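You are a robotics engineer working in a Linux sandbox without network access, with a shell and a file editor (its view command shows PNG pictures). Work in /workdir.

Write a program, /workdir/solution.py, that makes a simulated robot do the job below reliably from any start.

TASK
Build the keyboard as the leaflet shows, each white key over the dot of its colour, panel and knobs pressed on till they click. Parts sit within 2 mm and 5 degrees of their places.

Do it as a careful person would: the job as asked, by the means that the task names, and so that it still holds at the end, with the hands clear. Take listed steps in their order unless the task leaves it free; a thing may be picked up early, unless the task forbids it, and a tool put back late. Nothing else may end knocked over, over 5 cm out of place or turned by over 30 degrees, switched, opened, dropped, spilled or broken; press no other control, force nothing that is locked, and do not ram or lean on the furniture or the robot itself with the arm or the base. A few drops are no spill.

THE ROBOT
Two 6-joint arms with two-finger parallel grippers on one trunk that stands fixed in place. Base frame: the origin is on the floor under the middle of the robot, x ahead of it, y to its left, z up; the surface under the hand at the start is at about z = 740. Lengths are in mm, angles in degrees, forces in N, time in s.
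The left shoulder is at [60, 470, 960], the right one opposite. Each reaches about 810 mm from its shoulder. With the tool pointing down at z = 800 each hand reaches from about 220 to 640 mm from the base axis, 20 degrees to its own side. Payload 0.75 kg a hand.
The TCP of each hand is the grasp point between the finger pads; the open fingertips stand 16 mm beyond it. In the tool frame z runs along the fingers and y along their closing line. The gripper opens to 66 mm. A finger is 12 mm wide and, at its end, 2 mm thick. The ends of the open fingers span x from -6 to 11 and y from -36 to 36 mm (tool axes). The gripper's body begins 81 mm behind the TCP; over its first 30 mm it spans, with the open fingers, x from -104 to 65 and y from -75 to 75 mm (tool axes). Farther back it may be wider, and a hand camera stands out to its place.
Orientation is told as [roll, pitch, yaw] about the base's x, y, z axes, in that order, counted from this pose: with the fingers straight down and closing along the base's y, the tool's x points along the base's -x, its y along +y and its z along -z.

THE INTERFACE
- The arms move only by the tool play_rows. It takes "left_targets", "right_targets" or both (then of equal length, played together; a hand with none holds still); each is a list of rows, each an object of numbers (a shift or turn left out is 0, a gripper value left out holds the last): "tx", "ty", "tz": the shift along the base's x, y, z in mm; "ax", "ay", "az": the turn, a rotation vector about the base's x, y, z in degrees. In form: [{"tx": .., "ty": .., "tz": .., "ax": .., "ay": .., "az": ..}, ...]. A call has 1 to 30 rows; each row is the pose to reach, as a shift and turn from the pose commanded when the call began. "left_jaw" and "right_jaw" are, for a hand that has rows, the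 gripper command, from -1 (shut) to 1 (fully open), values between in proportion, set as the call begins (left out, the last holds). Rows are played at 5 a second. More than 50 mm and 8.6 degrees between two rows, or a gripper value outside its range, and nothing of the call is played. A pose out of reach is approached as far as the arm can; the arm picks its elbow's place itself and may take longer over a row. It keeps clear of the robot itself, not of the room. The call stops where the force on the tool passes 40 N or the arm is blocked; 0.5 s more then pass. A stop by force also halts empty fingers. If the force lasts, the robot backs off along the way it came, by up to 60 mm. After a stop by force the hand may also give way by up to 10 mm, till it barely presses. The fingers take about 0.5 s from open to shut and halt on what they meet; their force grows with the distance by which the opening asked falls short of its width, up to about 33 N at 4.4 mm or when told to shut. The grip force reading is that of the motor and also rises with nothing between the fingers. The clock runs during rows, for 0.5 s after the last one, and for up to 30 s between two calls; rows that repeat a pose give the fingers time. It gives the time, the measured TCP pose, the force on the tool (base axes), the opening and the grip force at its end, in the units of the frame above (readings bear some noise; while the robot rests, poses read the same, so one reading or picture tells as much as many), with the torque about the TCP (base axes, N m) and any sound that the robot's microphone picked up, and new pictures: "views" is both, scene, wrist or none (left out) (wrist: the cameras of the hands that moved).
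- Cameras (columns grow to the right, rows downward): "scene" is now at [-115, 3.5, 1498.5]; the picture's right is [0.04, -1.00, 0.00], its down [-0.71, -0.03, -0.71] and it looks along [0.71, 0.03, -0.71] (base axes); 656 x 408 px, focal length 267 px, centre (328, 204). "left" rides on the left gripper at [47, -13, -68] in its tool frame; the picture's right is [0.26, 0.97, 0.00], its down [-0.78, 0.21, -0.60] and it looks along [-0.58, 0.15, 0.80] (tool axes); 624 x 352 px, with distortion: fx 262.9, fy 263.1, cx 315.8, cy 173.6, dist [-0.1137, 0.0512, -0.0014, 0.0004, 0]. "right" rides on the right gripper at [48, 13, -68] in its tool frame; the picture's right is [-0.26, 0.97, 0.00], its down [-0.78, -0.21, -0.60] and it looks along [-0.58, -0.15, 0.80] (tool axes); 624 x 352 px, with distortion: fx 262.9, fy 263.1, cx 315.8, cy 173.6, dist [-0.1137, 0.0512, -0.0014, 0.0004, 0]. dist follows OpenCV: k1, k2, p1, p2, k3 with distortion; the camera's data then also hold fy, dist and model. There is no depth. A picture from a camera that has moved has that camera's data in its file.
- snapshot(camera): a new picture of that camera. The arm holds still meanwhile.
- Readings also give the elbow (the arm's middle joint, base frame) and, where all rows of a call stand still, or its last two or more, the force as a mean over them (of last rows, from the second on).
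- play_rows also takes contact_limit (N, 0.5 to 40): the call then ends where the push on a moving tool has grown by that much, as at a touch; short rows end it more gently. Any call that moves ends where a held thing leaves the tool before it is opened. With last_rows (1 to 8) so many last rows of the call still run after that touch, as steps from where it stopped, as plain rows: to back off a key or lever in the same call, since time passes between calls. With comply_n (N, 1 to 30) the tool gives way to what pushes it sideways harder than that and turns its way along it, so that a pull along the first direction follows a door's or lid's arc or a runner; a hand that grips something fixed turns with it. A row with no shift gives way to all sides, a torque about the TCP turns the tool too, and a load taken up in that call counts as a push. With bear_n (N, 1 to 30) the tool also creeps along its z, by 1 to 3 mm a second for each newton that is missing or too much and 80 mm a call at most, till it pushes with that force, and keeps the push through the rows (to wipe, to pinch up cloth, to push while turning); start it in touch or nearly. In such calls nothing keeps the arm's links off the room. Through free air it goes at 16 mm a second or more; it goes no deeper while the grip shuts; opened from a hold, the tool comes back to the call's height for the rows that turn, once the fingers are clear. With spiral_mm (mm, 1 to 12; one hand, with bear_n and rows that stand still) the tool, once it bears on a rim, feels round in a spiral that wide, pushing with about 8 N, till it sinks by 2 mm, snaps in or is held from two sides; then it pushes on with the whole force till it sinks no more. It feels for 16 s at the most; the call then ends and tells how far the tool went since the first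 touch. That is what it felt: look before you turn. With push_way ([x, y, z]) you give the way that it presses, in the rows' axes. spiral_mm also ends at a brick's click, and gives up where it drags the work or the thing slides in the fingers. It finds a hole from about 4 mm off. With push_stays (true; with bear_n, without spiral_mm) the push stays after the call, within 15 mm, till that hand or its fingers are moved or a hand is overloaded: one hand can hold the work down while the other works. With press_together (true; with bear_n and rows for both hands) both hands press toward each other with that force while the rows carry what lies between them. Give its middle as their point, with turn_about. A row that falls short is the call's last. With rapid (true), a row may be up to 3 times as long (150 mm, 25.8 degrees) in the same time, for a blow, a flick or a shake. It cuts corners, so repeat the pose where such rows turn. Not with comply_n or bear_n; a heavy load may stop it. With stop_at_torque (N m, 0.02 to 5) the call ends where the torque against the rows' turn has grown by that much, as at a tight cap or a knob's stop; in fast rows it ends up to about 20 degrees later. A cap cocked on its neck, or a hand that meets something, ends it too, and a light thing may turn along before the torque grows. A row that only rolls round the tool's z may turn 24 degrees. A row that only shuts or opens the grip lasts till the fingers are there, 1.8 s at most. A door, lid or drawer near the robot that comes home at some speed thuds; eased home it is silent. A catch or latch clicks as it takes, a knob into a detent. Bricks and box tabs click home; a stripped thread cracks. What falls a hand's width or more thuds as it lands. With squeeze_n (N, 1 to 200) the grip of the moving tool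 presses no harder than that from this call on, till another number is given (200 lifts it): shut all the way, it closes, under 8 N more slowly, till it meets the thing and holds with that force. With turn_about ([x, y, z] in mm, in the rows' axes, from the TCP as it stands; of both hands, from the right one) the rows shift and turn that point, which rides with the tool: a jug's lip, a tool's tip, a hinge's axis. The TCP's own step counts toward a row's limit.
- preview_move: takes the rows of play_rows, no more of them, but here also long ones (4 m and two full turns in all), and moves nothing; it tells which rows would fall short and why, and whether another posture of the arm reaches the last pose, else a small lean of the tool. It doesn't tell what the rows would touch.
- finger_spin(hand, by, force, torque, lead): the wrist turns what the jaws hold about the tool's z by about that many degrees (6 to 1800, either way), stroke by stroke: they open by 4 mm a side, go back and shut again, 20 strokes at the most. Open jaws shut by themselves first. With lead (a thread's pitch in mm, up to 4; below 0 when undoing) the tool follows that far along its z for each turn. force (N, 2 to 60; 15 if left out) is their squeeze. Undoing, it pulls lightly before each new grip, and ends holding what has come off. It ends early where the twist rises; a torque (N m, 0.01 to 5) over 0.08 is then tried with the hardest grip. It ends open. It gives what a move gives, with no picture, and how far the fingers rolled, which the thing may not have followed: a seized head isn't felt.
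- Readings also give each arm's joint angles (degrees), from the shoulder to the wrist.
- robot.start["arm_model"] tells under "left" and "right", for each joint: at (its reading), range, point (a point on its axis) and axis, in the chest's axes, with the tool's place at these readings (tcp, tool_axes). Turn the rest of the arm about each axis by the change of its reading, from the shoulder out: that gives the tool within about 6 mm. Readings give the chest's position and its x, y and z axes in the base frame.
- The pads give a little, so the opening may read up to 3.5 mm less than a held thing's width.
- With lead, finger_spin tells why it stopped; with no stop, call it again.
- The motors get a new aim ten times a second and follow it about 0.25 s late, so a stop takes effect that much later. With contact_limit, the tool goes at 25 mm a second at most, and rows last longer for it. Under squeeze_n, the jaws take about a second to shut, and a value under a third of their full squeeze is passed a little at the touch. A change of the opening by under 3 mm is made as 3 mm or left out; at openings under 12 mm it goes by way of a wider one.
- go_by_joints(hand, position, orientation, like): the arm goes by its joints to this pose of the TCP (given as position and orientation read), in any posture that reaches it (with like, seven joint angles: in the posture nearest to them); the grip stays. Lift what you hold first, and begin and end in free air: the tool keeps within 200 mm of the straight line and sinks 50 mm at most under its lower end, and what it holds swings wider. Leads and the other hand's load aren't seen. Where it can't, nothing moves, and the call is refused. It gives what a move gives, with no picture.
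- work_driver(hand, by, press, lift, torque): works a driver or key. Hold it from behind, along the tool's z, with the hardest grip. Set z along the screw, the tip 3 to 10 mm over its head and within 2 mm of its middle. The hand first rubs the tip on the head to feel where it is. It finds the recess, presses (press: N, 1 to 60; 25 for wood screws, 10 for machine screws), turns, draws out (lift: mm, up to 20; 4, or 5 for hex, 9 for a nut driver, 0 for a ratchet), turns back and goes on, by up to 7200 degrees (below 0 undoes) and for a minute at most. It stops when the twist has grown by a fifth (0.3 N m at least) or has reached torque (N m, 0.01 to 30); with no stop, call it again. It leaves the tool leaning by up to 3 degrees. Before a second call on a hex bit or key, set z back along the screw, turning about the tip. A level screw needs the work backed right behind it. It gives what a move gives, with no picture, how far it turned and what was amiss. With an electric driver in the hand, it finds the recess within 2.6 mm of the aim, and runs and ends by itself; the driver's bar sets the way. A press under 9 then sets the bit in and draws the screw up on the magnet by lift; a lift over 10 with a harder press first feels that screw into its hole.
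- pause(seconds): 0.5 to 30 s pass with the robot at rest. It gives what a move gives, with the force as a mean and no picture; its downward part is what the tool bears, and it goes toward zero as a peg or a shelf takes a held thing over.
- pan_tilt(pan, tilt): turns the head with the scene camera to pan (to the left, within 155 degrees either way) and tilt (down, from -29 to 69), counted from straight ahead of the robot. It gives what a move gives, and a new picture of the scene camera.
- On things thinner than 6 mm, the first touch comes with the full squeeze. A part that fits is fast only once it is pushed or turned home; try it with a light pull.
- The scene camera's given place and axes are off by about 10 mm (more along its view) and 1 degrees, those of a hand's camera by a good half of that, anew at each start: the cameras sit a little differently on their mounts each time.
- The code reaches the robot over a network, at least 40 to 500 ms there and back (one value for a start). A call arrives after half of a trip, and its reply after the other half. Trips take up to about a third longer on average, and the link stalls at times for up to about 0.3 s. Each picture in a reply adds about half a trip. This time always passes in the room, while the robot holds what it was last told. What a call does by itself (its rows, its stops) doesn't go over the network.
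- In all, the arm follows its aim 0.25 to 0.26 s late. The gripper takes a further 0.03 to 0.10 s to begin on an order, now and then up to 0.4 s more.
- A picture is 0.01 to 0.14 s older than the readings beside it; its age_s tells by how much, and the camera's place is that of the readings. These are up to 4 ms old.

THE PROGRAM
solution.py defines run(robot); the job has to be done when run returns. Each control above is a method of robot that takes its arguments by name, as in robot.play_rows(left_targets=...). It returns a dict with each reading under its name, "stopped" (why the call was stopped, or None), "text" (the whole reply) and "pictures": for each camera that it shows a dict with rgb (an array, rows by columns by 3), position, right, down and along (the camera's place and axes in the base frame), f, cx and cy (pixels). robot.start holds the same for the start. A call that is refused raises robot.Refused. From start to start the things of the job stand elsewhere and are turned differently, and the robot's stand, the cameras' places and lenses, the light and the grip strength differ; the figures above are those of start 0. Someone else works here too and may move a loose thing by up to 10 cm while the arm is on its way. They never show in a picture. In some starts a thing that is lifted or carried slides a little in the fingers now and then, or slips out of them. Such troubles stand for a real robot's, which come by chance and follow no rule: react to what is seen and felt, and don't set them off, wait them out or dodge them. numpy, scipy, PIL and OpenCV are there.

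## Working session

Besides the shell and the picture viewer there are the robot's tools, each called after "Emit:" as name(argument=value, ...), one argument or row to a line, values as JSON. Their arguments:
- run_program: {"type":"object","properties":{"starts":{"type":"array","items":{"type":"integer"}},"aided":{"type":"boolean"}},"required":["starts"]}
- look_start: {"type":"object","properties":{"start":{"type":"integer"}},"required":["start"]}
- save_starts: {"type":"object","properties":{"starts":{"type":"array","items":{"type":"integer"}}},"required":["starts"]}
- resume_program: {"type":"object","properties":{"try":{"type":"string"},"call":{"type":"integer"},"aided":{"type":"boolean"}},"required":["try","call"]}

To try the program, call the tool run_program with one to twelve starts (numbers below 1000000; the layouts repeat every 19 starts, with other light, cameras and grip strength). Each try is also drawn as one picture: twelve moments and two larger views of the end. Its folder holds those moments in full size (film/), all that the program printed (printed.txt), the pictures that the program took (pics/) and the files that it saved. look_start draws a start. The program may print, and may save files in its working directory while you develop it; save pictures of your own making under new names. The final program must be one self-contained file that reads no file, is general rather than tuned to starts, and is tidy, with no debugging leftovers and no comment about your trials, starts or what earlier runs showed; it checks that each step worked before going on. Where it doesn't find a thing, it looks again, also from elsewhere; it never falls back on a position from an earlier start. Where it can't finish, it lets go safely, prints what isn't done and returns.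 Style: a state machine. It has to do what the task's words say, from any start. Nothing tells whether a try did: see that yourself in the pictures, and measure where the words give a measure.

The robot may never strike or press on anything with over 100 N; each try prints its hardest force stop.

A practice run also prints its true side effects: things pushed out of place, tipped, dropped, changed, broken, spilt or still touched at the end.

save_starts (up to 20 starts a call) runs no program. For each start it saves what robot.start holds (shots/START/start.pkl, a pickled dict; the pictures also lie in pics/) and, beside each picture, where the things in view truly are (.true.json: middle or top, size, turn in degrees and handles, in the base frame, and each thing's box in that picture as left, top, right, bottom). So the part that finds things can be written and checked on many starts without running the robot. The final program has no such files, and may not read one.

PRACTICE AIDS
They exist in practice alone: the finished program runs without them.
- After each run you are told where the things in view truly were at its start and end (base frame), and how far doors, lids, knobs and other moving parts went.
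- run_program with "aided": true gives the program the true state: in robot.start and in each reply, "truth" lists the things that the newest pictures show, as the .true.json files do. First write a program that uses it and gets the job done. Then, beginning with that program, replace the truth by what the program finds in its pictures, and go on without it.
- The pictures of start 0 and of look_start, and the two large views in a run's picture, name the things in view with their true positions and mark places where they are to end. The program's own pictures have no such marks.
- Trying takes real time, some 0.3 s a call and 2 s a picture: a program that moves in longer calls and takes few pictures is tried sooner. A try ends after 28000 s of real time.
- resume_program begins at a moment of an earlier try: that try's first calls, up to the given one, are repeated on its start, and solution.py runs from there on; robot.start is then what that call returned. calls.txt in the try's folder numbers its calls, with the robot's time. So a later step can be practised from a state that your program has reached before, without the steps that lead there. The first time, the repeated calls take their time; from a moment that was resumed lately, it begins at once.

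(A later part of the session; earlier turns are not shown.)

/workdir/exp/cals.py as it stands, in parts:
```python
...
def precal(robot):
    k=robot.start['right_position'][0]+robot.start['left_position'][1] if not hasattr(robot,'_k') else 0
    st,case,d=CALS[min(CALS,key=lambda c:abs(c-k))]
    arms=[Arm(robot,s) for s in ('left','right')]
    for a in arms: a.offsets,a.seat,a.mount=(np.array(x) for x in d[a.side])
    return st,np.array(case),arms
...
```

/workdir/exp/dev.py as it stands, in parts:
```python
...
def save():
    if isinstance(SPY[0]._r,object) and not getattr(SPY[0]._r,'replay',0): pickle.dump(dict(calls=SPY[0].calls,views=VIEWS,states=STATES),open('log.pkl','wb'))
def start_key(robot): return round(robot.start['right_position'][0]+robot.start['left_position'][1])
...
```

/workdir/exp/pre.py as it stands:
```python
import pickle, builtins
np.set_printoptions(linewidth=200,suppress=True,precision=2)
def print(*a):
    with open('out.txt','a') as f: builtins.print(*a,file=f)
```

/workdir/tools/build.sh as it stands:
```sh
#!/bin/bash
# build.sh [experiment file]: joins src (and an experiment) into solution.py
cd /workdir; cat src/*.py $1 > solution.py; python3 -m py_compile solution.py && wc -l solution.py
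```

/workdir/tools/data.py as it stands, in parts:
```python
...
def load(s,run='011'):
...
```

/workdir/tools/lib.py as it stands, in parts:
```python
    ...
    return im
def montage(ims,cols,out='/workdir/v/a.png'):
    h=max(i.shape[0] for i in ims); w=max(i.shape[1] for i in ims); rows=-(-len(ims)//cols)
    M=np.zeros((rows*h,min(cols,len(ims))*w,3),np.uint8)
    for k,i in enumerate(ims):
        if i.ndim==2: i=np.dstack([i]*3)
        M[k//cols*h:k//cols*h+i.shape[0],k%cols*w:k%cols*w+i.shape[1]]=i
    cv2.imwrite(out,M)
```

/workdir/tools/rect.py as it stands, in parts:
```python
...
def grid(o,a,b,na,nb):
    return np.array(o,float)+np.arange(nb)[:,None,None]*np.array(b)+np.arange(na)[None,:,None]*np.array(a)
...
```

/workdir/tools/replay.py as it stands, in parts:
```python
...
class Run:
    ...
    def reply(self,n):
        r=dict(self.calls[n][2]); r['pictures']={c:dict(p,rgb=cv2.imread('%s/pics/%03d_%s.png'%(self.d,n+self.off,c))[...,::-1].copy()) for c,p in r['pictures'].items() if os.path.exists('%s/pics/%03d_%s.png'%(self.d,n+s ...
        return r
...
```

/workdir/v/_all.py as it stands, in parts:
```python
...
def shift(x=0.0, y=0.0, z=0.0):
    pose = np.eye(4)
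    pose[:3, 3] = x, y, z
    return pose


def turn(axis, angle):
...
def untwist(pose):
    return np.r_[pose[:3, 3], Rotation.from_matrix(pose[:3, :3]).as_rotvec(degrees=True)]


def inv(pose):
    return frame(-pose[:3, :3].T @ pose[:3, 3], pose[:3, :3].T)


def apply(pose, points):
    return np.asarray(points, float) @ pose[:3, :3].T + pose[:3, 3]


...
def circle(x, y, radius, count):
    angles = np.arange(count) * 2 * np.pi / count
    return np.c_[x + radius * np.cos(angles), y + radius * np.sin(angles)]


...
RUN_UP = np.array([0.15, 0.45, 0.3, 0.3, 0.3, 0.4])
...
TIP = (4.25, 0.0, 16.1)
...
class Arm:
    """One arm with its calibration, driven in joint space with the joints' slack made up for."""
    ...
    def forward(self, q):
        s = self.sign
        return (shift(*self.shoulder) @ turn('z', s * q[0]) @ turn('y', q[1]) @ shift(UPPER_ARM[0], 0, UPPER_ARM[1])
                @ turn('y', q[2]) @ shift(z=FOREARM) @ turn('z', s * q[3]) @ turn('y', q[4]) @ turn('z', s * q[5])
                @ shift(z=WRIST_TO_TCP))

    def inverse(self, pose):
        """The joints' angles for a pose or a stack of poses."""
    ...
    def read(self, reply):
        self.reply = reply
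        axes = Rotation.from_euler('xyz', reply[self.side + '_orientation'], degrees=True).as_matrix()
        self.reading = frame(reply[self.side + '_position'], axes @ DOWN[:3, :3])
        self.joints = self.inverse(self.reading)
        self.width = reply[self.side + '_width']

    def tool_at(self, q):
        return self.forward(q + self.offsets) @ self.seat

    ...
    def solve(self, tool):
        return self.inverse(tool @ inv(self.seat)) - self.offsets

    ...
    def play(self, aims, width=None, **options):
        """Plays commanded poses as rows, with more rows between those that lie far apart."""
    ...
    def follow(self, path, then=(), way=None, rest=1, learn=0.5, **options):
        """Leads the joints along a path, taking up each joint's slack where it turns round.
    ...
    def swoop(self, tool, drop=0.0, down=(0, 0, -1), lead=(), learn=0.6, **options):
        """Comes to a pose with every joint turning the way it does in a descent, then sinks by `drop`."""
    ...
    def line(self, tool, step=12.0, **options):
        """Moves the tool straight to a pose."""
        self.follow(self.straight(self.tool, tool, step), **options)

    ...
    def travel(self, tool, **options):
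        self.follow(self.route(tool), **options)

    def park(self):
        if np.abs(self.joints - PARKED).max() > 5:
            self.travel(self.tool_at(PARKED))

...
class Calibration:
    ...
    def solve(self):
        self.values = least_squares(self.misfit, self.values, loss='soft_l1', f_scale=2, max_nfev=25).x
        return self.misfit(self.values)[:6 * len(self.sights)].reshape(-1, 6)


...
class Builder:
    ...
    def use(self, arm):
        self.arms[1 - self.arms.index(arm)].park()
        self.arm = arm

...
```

```bash
cd /workdir; sed -i "s/if isinstance(SPY\[0\]._r,object) and not getattr(SPY\[0\]._r,'replay',0):/if type(SPY[0]._r).__name__!='Fake':/" exp/dev.py; cut -c1-170 runs/013_start0/out.txt | grep -v seen | head -50; cat exp/slack.py; cut -c1-200 runs/012_start0/out.txt | head -70
```

```text
at grasp [ 1.29 -0.1  -0.2  -0.37  0.07  0.08]
width 0.0 25.5 [ 1.93 -0.7   0.13 -0.26  0.06  0.08]
hover key 0.03 [ 0.   -0.05  0.02  0.14 -0.17 -0.26] case 0.77 202 [ 0.16 -0.35 -1.35  0.44 -0.47  0.14]
hover key 0.19 [-0.    0.1   0.21 -0.15 -2.1  -0.39] case 0.77 183 [ 0.16  0.04 -0.48 -0.07 -0.34  0.01]
0 off [ 0. -0.] pins [-0.4  -0.11 -4.03 -0.4   0.27 -4.53] F [0.0, 0.8, 3.2] t 55.6
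peck key 0.17 [ 0.22 -0.23  0.03  0.18 -0.32 -0.77] case 0.74 139 [-0.11  0.12  0.    0.08  0.18  0.11]
1 off [0.26 0.04] pins [-2.76 -0.7  -6.18 -2.77 -0.75 -6.92] F [-0.9, -0.5, 1.8] t 61.0
peck key 0.09 [ 0.   -0.12 -0.1   0.27  1.08 -0.19] case 0.71 126 [ 0.07 -0.16  0.04 -0.23  0.   -0.08]
2 off [-0.  0.] pins [-1.88 -0.68 -5.06 -1.88 -0.54 -5.26] F [-0.8, 0.7, 2.0] t 66.6
peck key 0.1 [ 0.    0.14 -0.03 -0.39  0.78 -0.54] case 0.74 140 [-0.16  0.11 -0.28  0.13 -0.1   0.04]
3 off [0.52 0.38] pins [-0.22  0.64 -5.48 -0.22  0.75 -5.42] F [-0.8, 0.0, 2.0] t 72.0
peck key 0.1 [-0.05  0.1   0.12  0.11 -1.31  0.3 ] case 0.73 142 [ 0.04  0.04  0.22 -0.02  0.06 -0.03]
4 off [-0. -0.] pins [-0.82 -0.36 -4.88 -0.82 -0.16 -5.03] F [0.7, 1.0, 1.8] t 77.3
peck key 0.16 [ 0.66  0.05  0.11 -0.16 -0.77 -1.09] case 0.73 136 [-0.08 -0.56  0.03  0.04 -0.09  0.08]
5 off [-0.25  0.02] pins [-2.37 -0.39 -4.78 -2.38 -0.05 -5.38] F [-0.8, -0.6, 2.9] t 82.6
peck key 0.13 [ 0.   -0.13 -0.09  0.3   0.98 -0.55] case 0.75 141 [-0.01  0.58  0.16  0.08  0.05 -0.07]
6 off [-0. -0.] pins [-1.48 -0.11 -4.62 -1.48 -0.22 -4.63] F [0.2, 0.3, 3.3] t 88.0
peck key 0.1 [ 0.   -0.06 -0.    0.14  0.07 -0.83] case 0.75 148 [ 0.23 -0.43 -0.7   0.03 -0.57 -0.06]
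7 off [-0.5  -0.29] pins [-1.44  0.26 -5.48 -1.44  0.37 -5.79] F [0.5, 1.5, 2.6] t 93.5
peck key 0.12 [ 0.   -0.4   0.03  0.98 -0.01 -0.24] case 0.81 156 [-0.22  0.2   0.36  0.08  0.31  0.07]
END 0.16 [ 0.92  1.11 15.47 -1.7  -0.76 -1.54]
at grasp [-0.11 -0.6   0.12  0.14 -0.03 -0.01]
width 11.6 33.1 [-0.38 -0.97 -0.07  0.18 -0.04  0.07]
hover key 0.96 [-1.03  0.18 -0.22  0.14 -1.87 -0.25] case 0.78 221 [ 0.19  0.53  1.92 -0.4   1.02 -0.13]
hover key 0.83 [-4.44 -0.05  1.06  0.7  -5.48 -1.44] case 0.77 199 [-0.19 -0.16  0.01 -0.11 -0.01 -0.09]
0 off [-0. -0.] pins [3.69 3.94 7.91 3.62 4.63 9.68] F [-1.8, -0.7, 16.2] t 145.2
peck key 0.9 [-0.   -1.11 -0.36  2.64 -4.    1.32] case 0.72 175 [ 0.1   0.22 -0.03 -0.    0.04  0.04]
1 off [0.16 0.42] pins [ 3.73  5.14 10.92  3.65  6.08 12.86] F [-1.5, -1.3, 18.4] t 150.6
peck key 0.89 [-0.   -0.57 -0.75  1.07 -1.5   0.87] case 0.68 152 [ 0.1  -0.15 -0.27  0.05 -0.04 -0.03]
2 off [-0.  0.] pins [ 1.93  4.42 11.73  1.85  5.34 13.41] F [-3.6, -3.3, 18.1] t 155.9
peck key 0.84 [ 0.   -0.23 -0.55  0.3  -1.09  0.3 ] case 0.67 147 [-0.2  -0.04  0.27 -0.04 -0.01  0.  ]
3 off [-0.27  0.14] pins [ 2.14  4.86 11.65  2.05  5.78 13.76] F [-3.7, -2.3, 17.5] t 161.3
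peck key 0.83 [ 0.   -0.11 -0.49  0.05 -0.96  0.11] case 0.73 159 [ 0.29 -0.23  0.01  0.08 -0.11  0.13]
4 off [0. 0.] pins [ 2.24  5.15 11.51  2.15  6.21 13.53] F [-3.4, -1.7, 18.7] t 166.7
peck key 0.85 [ 0.   -0.11 -0.51  0.04 -0.68  0.15] case 0.74 163 [-0.03  0.16 -0.15 -0.06  0.06 -0.08]
5 off [-0.3  -0.37] pins [ 2.96  5.81 11.77  2.89  6.47 13.99] F [-1.4, 0.2, 19.7] t 172.1
peck key 0.84 [ 0.   -0.05 -0.47 -0.09 -0.8   0.02] case 0.73 158 [ 0.02  0.4  -0.02  0.03 -0.04 -0.04]
6 off [-0.  0.] pins [ 4.34  4.91 11.93  4.25  5.88 13.92] F [-1.3, -2.1, 18.5] t 177.5
peck key 0.86 [ 0.   -0.13 -0.56  0.05 -0.89  0.15] case 0.75 161 [ 0.13 -0.03 -0.1   0.04  0.07  0.02]
7 off [-0.4  -0.08] pins [ 2.38  4.6  12.09  2.29  5.6  14.01] F [-2.9, -1.3, 19.6] t 182.8
peck key 0.84 [ 0.   -0.06 -0.43 -0.05 -0.81  0.04] case 0.72 154 [-0.04 -0.22  0.23 -0.05 -0.06  0.02]
8 off [-0.  0.] pins [ 1.39  4.47 12.04  1.31  5.32 13.6 ] F [-4.9, -3.7, 19.0] t 188.2
peck key 0.86 [-0.   -0.11 -0.5   0.02 -0.67  0.13] case 0.68 146 [ 0.14 -0.09  0.11 -0.06  0.03  0.02]
9 off [0.09 0.14] pins [ 2.51  5.74 11.76  2.43  6.66 13.61] F [-2.9, -1.0, 19.1] t 193.5
peck key 0.86 [ 0.   -0.04 -0.41 -0.11 -0.81 -0.02] case 0.73 157 [ 0.14  0.12 -0.14  0.12  0.06 -0.06]
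END 0.13 [ 2.25  1.94  8.45 -0.98 -4.26 -2.04]
def run(robot):
    LOG=[]
    try:
        a=Arm(robot,'right'); b=Arm(robot,'left'); b.park(); rng=np.random.default_rng(1)
        for P in ((450,-100,850),(540,-10,850)):
            g=shift(*P)@hand_axes(180,40); print(a.solve(g)); a.travel(g,rest=3)
            for n in (1,3,8):
                for k in range(10):
                    q=a.solve(g@twist(rng.normal(size=6)*[1.5,1.5,1.5,.4,.4,.4])); way=np.sign(q-a.joints)
                    c0=a.inverse(a.aim); c1=q+a.sag(q)+np.where(way>0,a.lag[1],a.lag[-1]); q0=a.joints
                    a.play([a.forward(c0+(c1-c0)*(j+1)/n) for j in range(n)]+[a.forward(c1)])
                    q1=a.joints; r=a.reply
                    a.play([a.aim]*3)
                    LOG.append(dict(P=P,n=n,c0=c0,c1=c1,q0=q0,q1=q1,q2=a.joints,want=q,f=a.reply['right_contact_force']))
    finally: pickle.dump(LOG,open('log.pkl','wb'))
[ 54.74  32.46  93.92 -52.92  41.13 -87.8 ]
[  52.6    57.98   44.57  -37.61   56.8  -112.07]
```

```bash
cd /workdir; cat > exp/pos.py <<'EOF'
def run(robot):
    LOG=[]
    try:
        st,case,arms=precal(robot); b,a=arms; b.park()
        def rec(tag,q): LOG.append(dict(tag=tag,q=q,cmd=a.inverse(a.aim),got=a.joints,way=a.way.copy(),F=a.reply['right_contact_force'],t=a.reply['t'],text=a.reply['text']))
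        q0={0:[40,42,70,-3,66,-54],13:[50,52,48,-16,68,-119],14:[45,30,92,-40,48,-90],17:[40,42,70,-3,66,-54],18:[50,52,48,-16,68,-119]}[st]
        T=a.tool_at(np.array(q0,float)); T[2,3]=850; q=a.solve(T); a.travel(T)
        for k in range(3): a.swoop(T)
        down=shift(z=-1); rate=a.solve(down@T)-q; way=np.where(rate>=0,1.,-1.); start=q-4*rate-way*RUN_UP
        print(q,rate)
        if st in (0,13,14):
            for k in range(10): a.swoop(T,learn=0); rec('A',q)
            for k in range(10): a.swoop(shift(z=10)@T,10); rec('B',q)
            for k in range(10):
                a.follow([start]*3,[start+(q-start)*t for t in np.linspace(0,1,7)],way,2,0); rec('C',q)
            for k in range(10):
                s=q-2.5*(q-start); a.follow([s]*3,[q]*2,way,2,0); rec('D',q)
            for k in range(10):
                a.follow([start]*3,[q]*2,way,10,0); rec('E',q)
        else:
            for k in range(4):
                a.swoop(T,learn=0); rec('S',q)
                for j in range(10):
                    qq=q+way*0.1*(j+1); a.follow([],[qq],way,1,0); rec('inc',qq)
            for k in range(3):
                a.swoop(T,learn=0); rec('S',q)
                for j in range(4): a.play([a.aim]*2); rec('hold',q)
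            for k in range(4):
                a.swoop(T,learn=0); rec('S',q)
                for j in range(8):
                    qq=a.solve(shift(z=-0.5*(j+1))@T); a.follow([],[qq],way,1,0); rec('dz',qq)
    finally: pickle.dump(LOG,open('log.pkl','wb'))
EOF
tools/build.sh "exp/pre.py exp/cals.py exp/pos.py"
```

```text
1830 solution.py
```

Emit:
run_program(
  starts=[0,13,14,17,18],
)

```text
start 0: the program ran to its end; ended at 163 s after 55 calls; force stops 0; side effects: none; picture: runs/015_start0/film.png
truly, at the start (base frame, mm): red dot piano key middle [355.0, 170.0, 757.0], turned -93.0 degrees; black piano key middle [487.0, 55.0, 762.0], turned -88.0 degrees; orange dot piano key middle [312.0, -494.0, 755.0], turned 165.0 degrees; black piano key middle [487.0, 98.0, 762.0], turned -92.0 degrees; yellow dot piano key middle [583.0, -58.0, 757.0], turned -178.0 degrees; green dot piano key middle [450.0, -325.0, 757.0], turned 174.0 degrees; black piano key middle [356.0, 261.0, 762.0], turned -55.0 degrees; teal dot piano key middle [470.0, 326.0, 748.0], turned -6.0 degrees; black piano key middle [498.0, 225.0, 762.0], turned -110.0 degrees; blue dot piano key middle [438.0, -526.0, 748.0], turned -85.0 degrees; black piano key middle [338.0, 332.0, 753.0], turned 62.0 degrees; purple dot piano key middle [337.0, 104.0, 757.0], turned -85.0 degrees; pink dot piano key middle [355.0, -280.0, 757.0], turned -89.0 degrees; contact strip middle [580.0, -360.0, 761.0], turned -90.0 degrees; modulation wheel middle [495.0, -430.0, 771.0], turned -90.0 degrees; control panel middle [577.0, 140.0, 761.0], turned -90.0 degrees
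truly, at the end (base frame, mm): red dot piano key middle [355.0, 170.0, 757.0], turned -93.0 degrees; black piano key middle [487.0, 55.0, 762.0], turned -88.0 degrees; orange dot piano key middle [312.0, -494.0, 755.0], turned 165.0 degrees; black piano key middle [487.0, 98.0, 762.0], turned -92.0 degrees; yellow dot piano key middle [583.0, -58.0, 757.0], turned -178.0 degrees; green dot piano key middle [450.0, -325.0, 757.0], turned 174.0 degrees; black piano key middle [356.0, 261.0, 762.0], turned -55.0 degrees; teal dot piano key middle [470.0, 326.0, 748.0], turned -6.0 degrees; black piano key middle [498.0, 225.0, 762.0], turned -110.0 degrees; blue dot piano key middle [438.0, -526.0, 748.0], turned -85.0 degrees; black piano key middle [338.0, 332.0, 753.0], turned 62.0 degrees; purple dot piano key middle [337.0, 104.0, 757.0], turned -85.0 degrees; pink dot piano key middle [355.0, -280.0, 757.0], turned -89.0 degrees; contact strip middle [580.0, -360.0, 761.0], turned -90.0 degrees; modulation wheel middle [495.0, -430.0, 771.0], turned -90.0 degrees; control panel middle [577.0, 140.0, 761.0], turned -90.0 degrees

start 13: the program ran to its end; ended at 163 s after 55 calls; force stops 0; side effects: none; picture: runs/015_start13/film.png
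truly, at the start (base frame, mm): red dot piano key middle [405.0, 120.0, 757.0], turned -93.0 degrees; black piano key middle [340.0, -19.0, 762.0], turned 2.0 degrees; orange dot piano key middle [405.0, -385.0, 757.0], turned -90.0 degrees; black piano key middle [537.0, 48.0, 762.0], turned -92.0 degrees; yellow dot piano key middle [363.0, -164.0, 757.0], turned -22.0 degrees; green dot piano key middle [493.0, -498.0, 757.0], turned 179.0 degrees; black piano key middle [537.0, 91.0, 762.0], turned -91.0 degrees; teal dot piano key middle [396.0, 237.0, 748.0], turned 96.0 degrees; black piano key middle [429.0, 304.0, 753.0], turned 83.0 degrees; blue dot piano key middle [405.0, -440.0, 757.0], turned -90.0 degrees; black piano key middle [506.0, 228.0, 760.0], turned 26.0 degrees; purple dot piano key middle [405.0, 65.0, 757.0], turned -87.0 degrees; pink dot piano key middle [394.0, -552.0, 751.0], turned -89.0 degrees; contact strip middle [630.0, -410.0, 761.0], turned -90.0 degrees; modulation wheel middle [544.0, -480.0, 771.0], turned -90.0 degrees; control panel middle [627.0, 90.0, 761.0], turned -90.0 degrees
truly, at the end (base frame, mm): red dot piano key middle [405.0, 120.0, 757.0], turned -93.0 degrees; black piano key middle [340.0, -19.0, 762.0], turned 2.0 degrees; orange dot piano key middle [405.0, -385.0, 757.0], turned -90.0 degrees; black piano key middle [537.0, 48.0, 762.0], turned -92.0 degrees; yellow dot piano key middle [363.0, -164.0, 757.0], turned -22.0 degrees; black piano key middle [537.0, 91.0, 762.0], turned -91.0 degrees; teal dot piano key middle [396.0, 237.0, 748.0], turned 96.0 degrees; black piano key middle [429.0, 304.0, 753.0], turned 83.0 degrees; blue dot piano key middle [405.0, -440.0, 757.0], turned -90.0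 degrees; black piano key middle [506.0, 228.0, 760.0], turned 26.0 degrees; purple dot piano key middle [405.0, 65.0, 757.0], turned -87.0 degrees; pink dot piano key middle [394.0, -552.0, 751.0], turned -89.0 degrees; control panel middle [627.0, 90.0, 761.0], turned -90.0 degrees; ribbed knob middle [431.0, -329.0, 757.0], turned 67.0 degrees; keyboard case middle [505.0, -160.0, 778.0], turned -90.0 degrees; keyboard parts board middle [495.0, -160.0, 758.0], turned -90.0 degrees

start 14: the program ran to its end; ended at 150 s after 55 calls; force stops 0; side effects: none; picture: runs/015_start14/film.png
truly, at the start (base frame, mm): red dot piano key middle [423.0, 355.0, 757.0], turned -48.0 degrees; black piano key middle [537.0, 155.0, 762.0], turned -88.0 degrees; orange dot piano key middle [405.0, -235.0, 757.0], turned -90.0 degrees; black piano key middle [537.0, 198.0, 762.0], turned -92.0 degrees; yellow dot piano key middle [336.0, 116.0, 757.0], turned 47.0 degrees; green dot piano key middle [405.0, -345.0, 757.0], turned -89.0 degrees; black piano key middle [537.0, 241.0, 762.0], turned -91.0 degrees; teal dot piano key middle [598.0, 372.0, 752.0], turned 87.0 degrees; black piano key middle [537.0, 284.0, 762.0], turned -88.0 degrees; blue dot piano key middle [386.0, -426.0, 748.0], turned -75.0 degrees; black piano key middle [537.0, 327.0, 762.0], turned -92.0 degrees; purple dot piano key middle [405.0, 215.0, 757.0], turned -87.0 degrees; pink dot piano key middle [405.0, -180.0, 757.0], turned -89.0 degrees; contact strip middle [630.0, -260.0, 761.0], turned -90.0 degrees; modulation wheel middle [545.0, -330.0, 771.0], turned -90.0 degrees; control panel middle [627.0, 240.0, 761.0], turned -90.0 degrees
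truly, at the end (base frame, mm): red dot piano key middle [423.0, 355.0, 757.0], turned -48.0 degrees; black piano key middle [537.0, 155.0, 762.0], turned -88.0 degrees; orange dot piano key middle [405.0, -235.0, 757.0], turned -90.0 degrees; black piano key middle [537.0, 198.0, 762.0], turned -92.0 degrees; yellow dot piano key middle [336.0, 116.0, 757.0], turned 47.0 degrees; green dot piano key middle [405.0, -345.0, 757.0], turned -89.0 degrees; black piano key middle [537.0, 241.0, 762.0], turned -91.0 degrees; teal dot piano key middle [598.0, 372.0, 752.0], turned 87.0 degrees; black piano key middle [537.0, 284.0, 762.0], turned -88.0 degrees; blue dot piano key middle [386.0, -426.0, 748.0], turned -75.0 degrees; black piano key middle [537.0, 327.0, 762.0], turned -92.0 degrees; purple dot piano key middle [405.0, 215.0, 757.0], turned -87.0 degrees; pink dot piano key middle [405.0, -180.0, 757.0], turned -89.0 degrees; contact strip middle [630.0, -260.0, 761.0], turned -90.0 degrees; modulation wheel middle [545.0, -330.0, 771.0], turned -90.0 degrees; control panel middle [627.0, 240.0, 761.0], turned -90.0 degrees

start 17: the program ran to its end; ended at 124 s after 100 calls; force stops 0; side effects: none; picture: runs/015_start17/film.png
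truly, at the start (base frame, mm): red dot piano key middle [447.0, 390.0, 748.0], turned 72.0 degrees; black piano key middle [355.0, 12.0, 762.0], turned -70.0 degrees; orange dot piano key middle [405.0, -285.0, 757.0], turned -90.0 degrees; black piano key middle [537.0, 148.0, 762.0], turned -92.0 degrees; yellow dot piano key middle [405.0, 110.0, 757.0], turned -87.0 degrees; green dot piano key middle [372.0, -445.0, 755.0], turned 121.0 degrees; black piano key middle [537.0, 191.0, 762.0], turned -91.0 degrees; teal dot piano key middle [380.0, 258.0, 757.0], turned 95.0 degrees; black piano key middle [607.0, 329.0, 746.0], turned 99.0 degrees; blue dot piano key middle [503.0, -279.0, 757.0], turned -168.0 degrees; black piano key middle [414.0, 209.0, 762.0], turned 106.0 degrees; purple dot piano key middle [405.0, 165.0, 757.0], turned -87.0 degrees; pink dot piano key middle [678.0, -348.0, 752.0], turned 2.0 degrees; contact strip middle [630.0, -310.0, 761.0], turned -90.0 degrees; modulation wheel middle [544.0, -380.0, 771.0], turned -90.0 degrees; control panel middle [627.0, 190.0, 761.0], turned -90.0 degrees
truly, at the end (base frame, mm): red dot piano key middle [447.0, 390.0, 748.0], turned 72.0 degrees; black piano key middle [355.0, 12.0, 762.0], turned -70.0 degrees; orange dot piano key middle [405.0, -285.0, 757.0], turned -90.0 degrees; black piano key middle [537.0, 148.0, 762.0], turned -92.0 degrees; yellow dot piano key middle [405.0, 110.0, 757.0], turned -87.0 degrees; green dot piano key middle [372.0, -445.0, 755.0], turned 121.0 degrees; black piano key middle [537.0, 191.0, 762.0], turned -91.0 degrees; teal dot piano key middle [380.0, 258.0, 757.0], turned 95.0 degrees; black piano key middle [607.0, 329.0, 746.0], turned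 99.0 degrees; blue dot piano key middle [503.0, -279.0, 757.0], turned -168.0 degrees; black piano key middle [414.0, 209.0, 762.0], turned 106.0 degrees; purple dot piano key middle [405.0, 165.0, 757.0], turned -87.0 degrees; pink dot piano key middle [678.0, -348.0, 752.0], turned 2.0 degrees; contact strip middle [630.0, -310.0, 761.0], turned -90.0 degrees; modulation wheel middle [544.0, -380.0, 771.0], turned -90.0 degrees; control panel middle [627.0, 190.0, 761.0], turned -90.0 degrees

start 18: the program ran to its end; ended at 121 s after 100 calls; force stops 0; side effects: none; picture: runs/015_start18/film.png
truly, at the start (base frame, mm): red dot piano key middle [341.0, 275.0, 757.0], turned 100.0 degrees; black piano key middle [487.0, 155.0, 762.0], turned -88.0 degrees; orange dot piano key middle [412.0, -242.0, 757.0], turned 101.0 degrees; black piano key middle [487.0, 198.0, 762.0], turned -92.0 degrees; yellow dot piano key middle [250.0, 118.0, 751.0], turned 176.0 degrees; green dot piano key middle [355.0, -345.0, 757.0], turned -89.0 degrees; black piano key middle [482.0, 434.0, 753.0], turned -89.0 degrees; teal dot piano key middle [355.0, 325.0, 757.0], turned -93.0 degrees; black piano key middle [535.0, 385.0, 753.0], turned -61.0 degrees; blue dot piano key middle [355.0, -290.0, 757.0], turned -90.0 degrees; black piano key middle [325.0, 387.0, 758.0], turned 48.0 degrees; purple dot piano key middle [355.0, 215.0, 757.0], turned -87.0 degrees; pink dot piano key middle [302.0, -172.0, 757.0], turned -170.0 degrees; contact strip middle [580.0, -260.0, 761.0], turned -90.0 degrees; modulation wheel middle [494.0, -330.0, 771.0], turned -90.0 degrees; control panel middle [577.0, 240.0, 761.0], turned -90.0 degrees
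truly, at the end (base frame, mm): red dot piano key middle [341.0, 275.0, 757.0], turned 100.0 degrees; black piano key middle [487.0, 155.0, 762.0], turned -88.0 degrees; orange dot piano key middle [412.0, -242.0, 757.0], turned 101.0 degrees; black piano key middle [487.0, 198.0, 762.0], turned -92.0 degrees; yellow dot piano key middle [250.0, 118.0, 751.0], turned 176.0 degrees; green dot piano key middle [355.0, -345.0, 757.0], turned -89.0 degrees; black piano key middle [482.0, 434.0, 753.0], turned -89.0 degrees; teal dot piano key middle [355.0, 325.0, 757.0], turned -93.0 degrees; black piano key middle [535.0, 385.0, 753.0], turned -61.0 degrees; blue dot piano key middle [355.0, -290.0, 757.0], turned -90.0 degrees; black piano key middle [325.0, 387.0, 758.0], turned 48.0 degrees; purple dot piano key middle [355.0, 215.0, 757.0], turned -87.0 degrees; pink dot piano key middle [302.0, -172.0, 757.0], turned -170.0 degrees; contact strip middle [580.0, -260.0, 761.0], turned -90.0 degrees; modulation wheel middle [494.0, -330.0, 771.0], turned -90.0 degrees; control panel middle [577.0, 240.0, 761.0], turned -90.0 degrees
```

```bash
cd /workdir/tools; cat > t.py <<'EOF'
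from lib import *
class R: start=pickle.load(open('/workdir/shots/0/start.pkl','rb'))
a=Arm(R,'right')
for s in (0,13,14):
    L=pickle.load(open(f'/workdir/runs/015_start{s}/log.pkl','rb')); print(s,open(f'/workdir/runs/015_start{s}/out.txt').read())
    for tag in 'ABCDE':
        l=[x for x in L if x['tag']==tag]
        dq=np.array([x['got']-x['q'] for x in l]); dp=np.array([apply(a.forward(x['got']),TIP)-apply(a.forward(x['q']),TIP) for x in l])
        print(tag,'dq',dq.mean(0),'sd',dq.std(0),'dp',dp.mean(0),'sd',dp.std(0))
        if tag=='A' and s==0: print(np.c_[dq,dp])
for s in (17,):
    L=pickle.load(open(f'/workdir/runs/015_start{s}/log.pkl','rb')); print(s,open(f'/workdir/runs/015_start{s}/out.txt').read())
    for x in L[:23]+L[44:54]+L[59:77]: print(x['tag'].ljust(4),(x['got']-x['q'])*x['way'],apply(a.forward(x['got']),TIP)-apply(a.forward(x['q']),TIP),x['F'])
print(L[3]['text'])
EOF
python3 t.py
```

```text
0 [ 40.    40.68  68.99  -2.98  68.33 -54.05] [ 0.    0.07  0.07 -0.   -0.14  0.  ]

A dq [ 0.04 -0.14  0.17  0.04 -0.06 -0.02] sd [0.1  0.36 0.71 0.09 0.49 0.11] dp [-0.64  0.16  0.46] sd [0.9  1.34 1.03]
[[ 0.11 -0.04 -0.15 -0.11  0.2   0.11 -0.25  0.6   1.13]
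 [ 0.22  0.33 -0.65  0.04  0.35  0.06 -0.18  2.63  0.13]
 [ 0.   -0.01 -0.18  0.14  0.15 -0.18  0.02  0.66  0.92]
 [-0.13 -0.36  0.36  0.07 -0.11 -0.18  0.04 -1.24  1.52]
 [ 0.04 -0.56  0.98  0.06 -0.52  0.02 -2.06 -0.94  0.32]
 [-0.07 -0.58  1.38 -0.01 -0.99 -0.05 -1.63 -2.14 -1.48]
 [-0.02 -0.24  0.64  0.21 -0.49 -0.1  -1.29 -0.32 -0.99]
 [ 0.15 -0.46  0.58 -0.09 -0.24  0.16 -1.63  0.03  1.43]
 [ 0.06 -0.07 -0.23  0.05  0.33 -0.   -0.28  0.63  1.73]
 [ 0.05  0.57 -1.05  0.09  0.73 -0.04  0.86  1.69 -0.07]]
B dq [ 0.11 -0.05 -0.04  0.01  0.01  0.  ] sd [0.08 0.12 0.21 0.07 0.18 0.1 ] dp [-0.44  1.04  0.66] sd [0.58 0.66 0.51]
C dq [ 0.09 -0.11  0.26  0.05 -0.19 -0.03] sd [0.06 0.13 0.15 0.07 0.13 0.11] dp [-1.    0.47 -0.25] sd [0.48 0.32 1.22]
D dq [ 0.18 -0.13  0.26 -0.13 -0.13  0.17] sd [0.1  0.2  0.4  0.12 0.31 0.19] dp [-1.24  0.53 -0.04] sd [0.73 0.88 1.  ]
E dq [ 0.08 -0.05  0.45  0.01 -0.37  0.03] sd [0.15 0.22 0.33 0.09 0.23 0.19] dp [-1.27 -0.05 -1.78] sd [0.55 1.49 1.04]
13 [  50.     52.44   48.69  -16.13   66.9  -118.69] [ 0.    0.06  0.08 -0.02 -0.14  0.04]

A dq [-0.13  0.11 -0.17  0.21  0.14 -0.35] sd [0.08 0.31 0.46 0.09 0.29 0.18] dp [ 0.52 -0.58 -0.43] sd [0.56 0.79 1.11]
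B dq [-0.15  0.2  -0.27  0.25  0.15 -0.46] sd [0.11 0.18 0.39 0.14 0.37 0.17] dp [ 0.69 -0.49 -0.86] sd [1.07 0.75 0.73]
C dq [-0.19  0.1   0.13  0.25 -0.18 -0.39] sd [0.05 0.18 0.22 0.09 0.33 0.17] dp [ 0.63 -0.96 -1.9 ] sd [0.61 0.79 1.44]
D dq [-0.23  0.21 -0.03  0.2  -0.04 -0.37] sd [0.09 0.35 0.55 0.15 0.38 0.26] dp [ 1.08 -1.49 -2.26] sd [0.91 0.81 1.34]
E dq [-0.15  0.41 -0.54  0.24  0.23 -0.44] sd [0.04 0.24 0.6  0.16 0.38 0.16] dp [ 1.02 -0.15 -1.6 ] sd [0.59 0.85 1.35]
14 [ 45.    31.68  92.64 -41.53  46.31 -87.81] [ 0.    0.11  0.03 -0.1  -0.1   0.14]

A dq [-0.04 -0.42  0.36  0.01 -0.08 -0.06] sd [0.18 0.25 0.26 0.15 0.27 0.21] dp [-0.66 -0.91  1.82] sd [1.   1.41 1.33]
B dq [-0.15 -0.08 -0.37  0.39  0.17 -0.71] sd [0.1  0.12 0.23 0.18 0.19 0.28] dp [1.46 0.29 2.1 ] sd [0.84 0.76 0.67]
C dq [-0.15 -0.1  -0.13  0.2   0.09 -0.47] sd [0.05 0.08 0.17 0.18 0.12 0.17] dp [ 0.93 -0.61  1.23] sd [0.84 0.75 1.14]
D dq [ 0.03 -0.14 -0.26  0.26  0.24 -0.34] sd [0.17 0.27 0.48 0.23 0.32 0.39] dp [0.36 0.89 2.24] sd [1.62 1.12 1.12]
E dq [-0.13  0.01 -0.19  0.1   0.06 -0.25] sd [0.2  0.2  0.34 0.24 0.3  0.36] dp [ 1.17 -0.36  0.75] sd [1.19 1.44 1.08]
17 [ 40.    40.6   68.94  -3.    68.46 -54.  ] [ 0.    0.07  0.07 -0.   -0.14  0.  ]

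S    [-0.11  0.37 -0.91 -0.11 -0.8   0.04] [1.32 0.17 1.09] [-0.5, 0.9, 2.5]
inc  [-0.2   0.23 -0.63 -0.22 -0.42 -0.03] [ 1.71 -0.01  0.97] [2.1, 1.5, 2.2]
inc  [-0.18  0.42 -0.8  -0.03 -0.62  0.08] [ 1.85 -0.53  0.1 ] [0.5, 0.3, 1.7]
inc  [-0.16  0.29 -0.47 -0.12 -0.34  0.13] [ 1.22 -0.43 -0.32] [2.5, 1.9, 1.7]
inc  [-0.25  0.28 -0.49 -0.22 -0.26  0.05] [ 1.78 -0.53 -0.23] [2.9, 1.4, 2.8]
inc  [-0.15  0.14 -0.46 -0.07 -0.33  0.33] [ 1.48 -0.27  0.98] [0.7, 0.1, 2.4]
inc  [-0.16  0.15 -0.36 -0.14 -0.26  0.34] [ 1.12 -0.4   0.37] [2.5, 1.5, 2.3]
inc  [-0.14  0.25 -0.43 -0.04 -0.37  0.14] [ 1.   -0.66 -0.23] [0.3, 1.1, 1.7]
inc  [-0.21  0.16 -0.43 -0.14 -0.38  0.08] [ 1.38 -0.75  0.65] [2.6, 1.9, 1.8]
inc  [-0.16  0.13 -0.18 -0.21 -0.19 -0.04] [ 0.45 -0.65 -0.36] [2.4, 2.7, 1.3]
inc  [-0.13 -0.06  0.1  -0.06 -0.05  0.09] [ 0.17 -1.18  0.03] [0.6, -0.9, 1.9]
S    [-0.32 -0.09 -0.08 -0.   -0.11 -0.11] [ 2.   -2.2   1.18] [0.1, 0.7, 2.8]
inc  [-0.41 -0.03 -0.27 -0.08 -0.29 -0.18] [ 2.54 -2.44  1.58] [1.7, 0.6, 2.3]
inc  [-0.24  0.09 -0.3   0.01 -0.23 -0.05] [ 1.91 -1.39  0.69] [-0.3, -0.3, 2.2]
inc  [-0.29  0.11 -0.45  0.   -0.32  0.04] [ 2.47 -1.42  1.19] [1.5, 1.4, 2.2]
inc  [-0.3  -0.05 -0.05 -0.09  0.02  0.06] [ 1.84 -1.62  0.68] [1.7, 0.9, 1.8]
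inc  [-0.25 -0.02  0.   -0.    0.07  0.18] [ 1.61 -1.57  0.18] [0.3, 1.7, 2.5]
inc  [-0.29 -0.02  0.02 -0.01  0.12  0.28] [ 1.88 -1.79  0.07] [2.1, 1.8, 3.2]
inc  [-0.2  -0.08  0.08  0.07  0.11  0.14] [ 1.39 -1.53  0.37] [2.9, 1.0, 2.5]
inc  [-0.17 -0.15  0.23 -0.    0.15 -0.01] [ 0.65 -1.44  0.26] [3.6, 1.7, 2.2]
inc  [-0.11 -0.09  0.47  0.17  0.36  0.18] [ 0.14 -1.9  -1.44] [-1.5, -1.2, 1.2]
inc  [-0.21 -0.1   0.39  0.01  0.28  0.16] [ 0.49 -2.08 -0.96] [1.7, 1.4, 2.3]
S    [-0.23 -0.46  0.54 -0.15  0.11 -0.05] [-0.23 -2.27  1.47] [2.9, 2.2, 2.6]
S    [-0.31 -0.22  0.22 -0.19  0.19 -0.44] [ 1.32 -1.74  0.87] [2.7, 2.4, 3.2]
hold [-0.32 -0.18  0.22 -0.25  0.15 -0.47] [ 1.1  -1.84  0.47] [1.2, 0.9, 2.3]
hold [-0.25 -0.14  0.2  -0.16  0.1  -0.38] [ 0.8  -1.67  0.27] [1.1, 0.9, 2.5]
hold [-0.25 -0.16  0.31 -0.16  0.19 -0.37] [ 0.6  -1.77 -0.13] [0.4, 0.4, 2.0]
hold [-0.27 -0.16  0.38 -0.22  0.18 -0.41] [ 0.27 -2.07 -0.43] [1.5, 0.5, 2.7]
S    [-0.23 -0.16  0.04 -0.01 -0.06 -0.21] [ 1.22 -1.69  1.28] [2.8, 1.6, 0.9]
hold [-0.21 -0.19  0.16 -0.01  0.04 -0.29] [ 0.93 -1.69  0.88] [1.3, 0.5, 2.4]
hold [-0.23 -0.12  0.14 -0.07  0.   -0.33] [ 0.8  -1.79  0.38] [0.9, 1.5, 2.2]
hold [-0.23 -0.12  0.22 -0.07  0.08 -0.33] [ 0.7  -1.89 -0.02] [0.6, 0.7, 2.5]
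hold [-0.2  -0.11  0.2   0.02  0.02 -0.27] [ 0.6  -2.02 -0.01] [0.7, 0.3, 1.8]
S    [-0.43 -0.27  0.2  -0.17 -0.02 -0.57] [ 1.7  -3.07  1.47] [1.5, 0.8, 2.5]
dz   [-0.38 -0.19  0.13 -0.16 -0.01 -0.51] [ 1.6  -2.57  1.07] [2.1, 1.8, 2.7]
dz   [-0.35 -0.25  0.22 -0.16  0.01 -0.47] [ 1.2  -2.47  1.18] [1.6, 1.9, 1.6]
dz   [-0.35 -0.27  0.25 -0.22 -0.05 -0.49] [ 0.78 -2.58  1.17] [2.5, 2.0, 2.4]
dz   [-0.3  -0.17  0.19 -0.13 -0.07 -0.4 ] [ 0.69 -2.41  0.58] [0.3, 1.1, 2.4]
dz   [-0.31 -0.21  0.36 -0.21  0.11 -0.44] [ 0.49 -2.39  0.08] [2.8, 2.2, 2.6]
dz   [-0.27 -0.23  0.39 -0.12  0.06 -0.36] [ 0.19 -2.52  0.18] [2.6, 1.6, 1.5]
dz   [-0.3  -0.16  0.32 -0.21  0.12 -0.41] [ 0.49 -2.19 -0.12] [0.2, -0.5, 3.2]
dz   [-0.24 -0.09  0.41 -0.18  0.14 -0.34] [-0.23 -2.23 -1.22] [-3.5, -3.2, 0.9]
S    [-0.21  0.01 -0.28 -0.07 -0.29 -0.23] [ 1.39 -1.1   1.28] [2.6, 1.4, 2.0]
dz   [-0.21  0.1  -0.07 -0.04 -0.13 -0.2 ] [ 0.87 -1.63 -0.61] [-2.1, -2.0, 0.9]
dz   [-0.23  0.15 -0.12 -0.02 -0.27 -0.21] [ 0.75 -2.06 -0.8 ] [-0.5, -0.8, 1.2]
dz   [-0.22  0.11 -0.11 -0.01 -0.3  -0.2 ] [ 0.65 -2.07 -0.5 ] [-0.7, -0.8, 2.5]
dz   [-0.21  0.11 -0.14 -0.01 -0.34 -0.19] [ 0.66 -1.97 -0.3 ] [1.6, 0.8, 1.9]
dz   [-0.17  0.12 -0.16 -0.01 -0.35 -0.15] [ 0.46 -1.67 -0.3 ] [1.0, 1.2, 2.3]
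dz   [-0.17  0.1  -0.17 -0.01 -0.38 -0.14] [ 0.46 -1.68 -0.1 ] [0.2, 0.8, 2.4]
dz   [-0.16  0.06 -0.16 -0.01 -0.4  -0.14] [ 0.37 -1.68  0.2 ] [2.1, 0.9, 2.3]
dz   [-0.17  0.02 -0.12 -0.01 -0.41 -0.13] [ 0.27 -1.78  0.4 ] [1.3, 0.1, 2.7]
t: 19.4
left_position: [432.5, 569.5, 950.0]
left_orientation: [5.5, -0.5, -65.0]
left_contact_force: [3.0, 0.8, -0.6]
left_ft_torque: [0.03, 0.04, 0.0]
left_width: 66.1
left_finger_force: 0.1
left_joint angles: [-14.7, 5.0, 0.0, 105.5, -0.6, 64.0, -79.5]
left_elbow: [142.2, 491.9, 1254.0]
right_position: [472.0, -136.1, 844.5]
right_orientation: [-3.0, 1.5, 94.8]
right_contact_force: [2.5, 1.9, 1.7]
right_ft_torque: [-0.11, 0.18, 0.01]
right_width: 66.1
right_finger_force: 0.0
right_joint angles: [40.1, 41.3, 0.0, 68.6, -3.2, 68.6, -53.6]
right_elbow: [246.1, -313.0, 1146.0]
right joints allow a turn about the tool's z of: [220.0, -120.0]
chest position: [-0.2, -0.2, 960.1]
chest axes: [[1.0, 0.0, 0.0], [0.0, 1.0, 0.0], [0.0, 0.0, 1.0]]
head pan, tilt: [-0.4, 54.2]
```

```bash
cd /workdir/tools; cat > t.py <<'EOF'
from lib import *
import matplotlib; matplotlib.use('Agg'); import matplotlib.pyplot as plt
class R: start=pickle.load(open('/workdir/shots/0/start.pkl','rb'))
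a=Arm(R,'right')
fig,ax=plt.subplots(4,3,figsize=(18,12))
for c,s in enumerate((0,13,14)):
    L=pickle.load(open(f'/workdir/runs/015_start{s}/log.pkl','rb'))
    t=[x['t'] for x in L]
    dq=np.array([x['got']-x['q'] for x in L]); 
    Z=turn('z',L[0]['q'][0])[:3,:3]
    dp=np.array([a.forward(x['got'])[:3,3]-a.forward(x['q'])[:3,3] for x in L])@Z
    dr=np.array([untwist(a.forward(x['got'])@inv(a.forward(x['q'])))[3:] for x in L])@Z
    F=np.array([x['F'] for x in L])@Z
    for r,(y,n) in enumerate(((dq,'dq'),(dp,'dp r,t,z'),(dr,'rot'),(F,'F'))):
        ax[r,c].plot(t,y,'.-'); ax[r,c].set_title(n); ax[r,c].grid(); ax[r,c].legend([str(k+1) for k in range(y.shape[1])])
plt.tight_layout(); plt.savefig('/workdir/v/a.png',dpi=80)
EOF
python3 t.py
```

```text
Traceback (most recent call last):
  File "/workdir/tools/t.py", line 2, in <module>
    import matplotlib; matplotlib.use('Agg'); import matplotlib.pyplot as plt
    ^^^^^^^^^^^^^^^^^
ModuleNotFoundError: No module named 'matplotlib'
```

```bash
cd /workdir/tools; cat >> lib.py <<'EOF'
def plot(t,y,title='',size=(560,250)):
    w,h=size; im=np.full((h,w,3),255,np.uint8); y=np.asarray(y,float).reshape(len(t),-1); t=np.asarray(t,float)
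    lo,hi=y.min(),y.max(); X=lambda v:(40+(v-t.min())/(np.ptp(t)+1e-9)*(w-50)); Y=lambda v:(h-15-(v-lo)/(hi-lo+1e-9)*(h-35))
    st=10**np.floor(np.log10((hi-lo)/2+1e-9)); st*= 5 if (hi-lo)/st>15 else 2 if (hi-lo)/st>8 else 1
    for g in np.arange(np.ceil(lo/st),hi/st+.01)*st:
        cv2.line(im,(40,int(Y(g))),(w,int(Y(g))),(200,200,200)); cv2.putText(im,'%g'%round(g,4),(2,int(Y(g))+4),0,.35,(0,0,0))
    for k,c in zip(range(y.shape[1]),[(0,0,220),(0,160,0),(220,0,0),(0,160,220),(200,0,200),(90,90,90)]*3):
        p=np.c_[X(t),Y(y[:,k])].astype(np.int32); cv2.polylines(im,[p],False,c,1,cv2.LINE_AA)
        for q in p: cv2.circle(im,tuple(q),2,c,-1)
    cv2.putText(im,title,(50,12),0,.45,(0,0,0)); return im
EOF
cat > t.py <<'EOF'
from lib import *
class R: start=pickle.load(open('/workdir/shots/0/start.pkl','rb'))
a=Arm(R,'right'); ims={}
for c,s in enumerate((0,13,14)):
    L=pickle.load(open(f'/workdir/runs/015_start{s}/log.pkl','rb'))
    t=np.arange(len(L))
    dq=np.array([x['got']-x['q'] for x in L]); 
    Z=turn('z',L[0]['q'][0])[:3,:3]
    dp=np.array([a.forward(x['got'])[:3,3]-a.forward(x['q'])[:3,3] for x in L])@Z
    dr=np.array([untwist(a.forward(x['got'])@inv(a.forward(x['q'])))[3:] for x in L])@Z
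    F=np.array([x['F'] for x in L])@Z
    for r,(y,n) in enumerate(((dq,'dq r g b orange mag grey'),(dp,'dp r,t,z'),(dr,'rot'),(F,'F'))): ims[r,c]=plot(t,y,n)
montage([ims[k] for k in sorted(ims)],3)
EOF
python3 t.py
```

```text
(no output)
```

View /workdir/v/a.png

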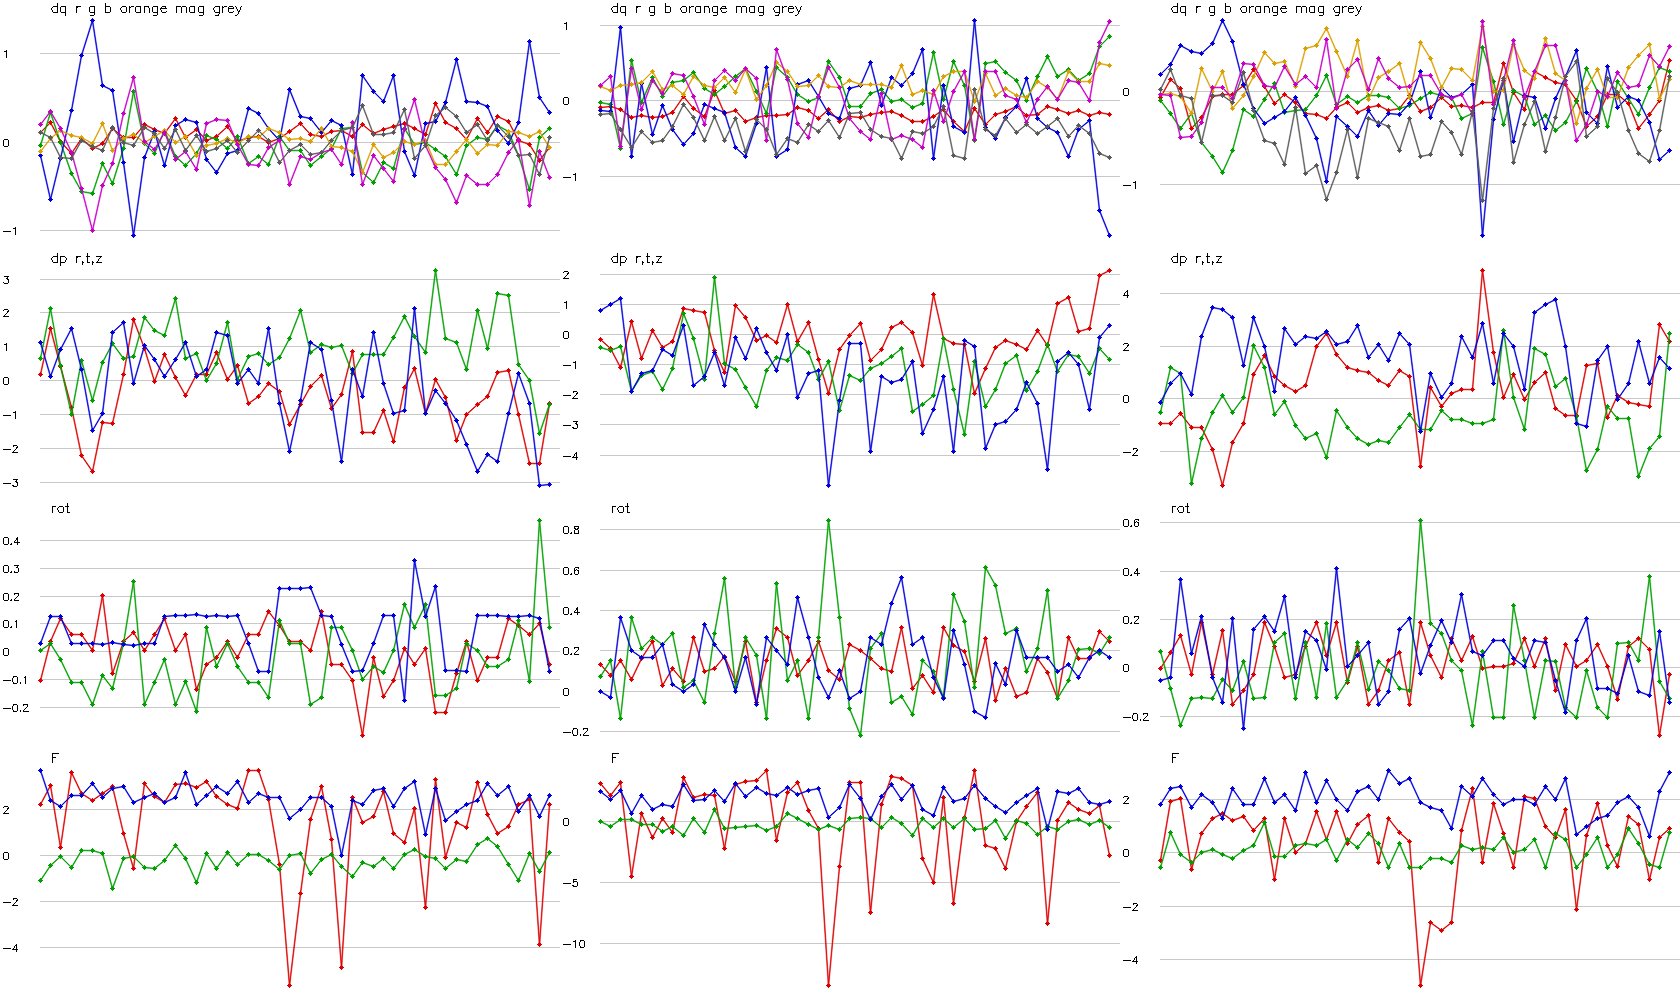

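```bash
cd /workdir; cat > exp/pos.py <<'EOF'
def run(robot):
    LOG=[]
    try:
        st,case,arms=precal(robot); b,a=arms; b.park()
        def rec(tag,q): LOG.append(dict(tag=tag,q=q,cmd=a.inverse(a.aim),got=a.joints,way=a.way.copy(),F=a.reply['right_contact_force'],t=a.reply['t'],text=a.reply['text']))
        q0={0:[40,42,70,-3,66,-54],13:[50,52,48,-16,68,-119],14:[45,30,92,-40,48,-90]}[st]
        T=a.tool_at(np.array(q0,float)); T[2,3]=850; q=a.solve(T); a.travel(T)
        for k in range(3): a.swoop(T)
        down=shift(z=-1); rate=a.solve(down@T)-q; way=np.where(rate>=0,1.,-1.); step=4*rate+way*RUN_UP
        def ramp(p,r,n): return [p+(r-p)*(k+1)/n for k in range(n)]
        for rep in range(12):
          for tag in 'FGHI':
            if tag=='F':
                a.follow([q-2*step]*3,ramp(q-2*step,q-step,2),way,2,0.8); rec('F1',q-step)
                a.follow([],ramp(q-step,q,3),way,2,0); rec('F',q)
            if tag=='G':
                a.follow([q-2.5*step]*3,ramp(q-2.5*step,q-1.5*step,2),way,2,0.8); rec('G1',q-1.5*step)
                a.follow([],ramp(q-1.5*step,q-.6*step,3),way,2,0.8); rec('G2',q-.6*step)
                a.follow([],ramp(q-.6*step,q,3),way,2,0); rec('G',q)
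            if tag=='H':
                a.follow([q-2*step]*3,ramp(q-2*step,q-step,2),way,2,0.5); rec('H1',q-step)
                a.follow([],ramp(q-step,q,8),way,1,0); rec('H',q)
            if tag=='I':
                a.follow([q-2*step]*3,ramp(q-2*step,q-step,2),way,2,0.0); rec('I1',q-step)
                a.follow([],[q],way,2,0); rec('I',q)
    finally: pickle.dump(LOG,open('log.pkl','wb'))
EOF
tools/build.sh "exp/pre.py exp/cals.py exp/pos.py"
```

```text
1824 solution.py
```

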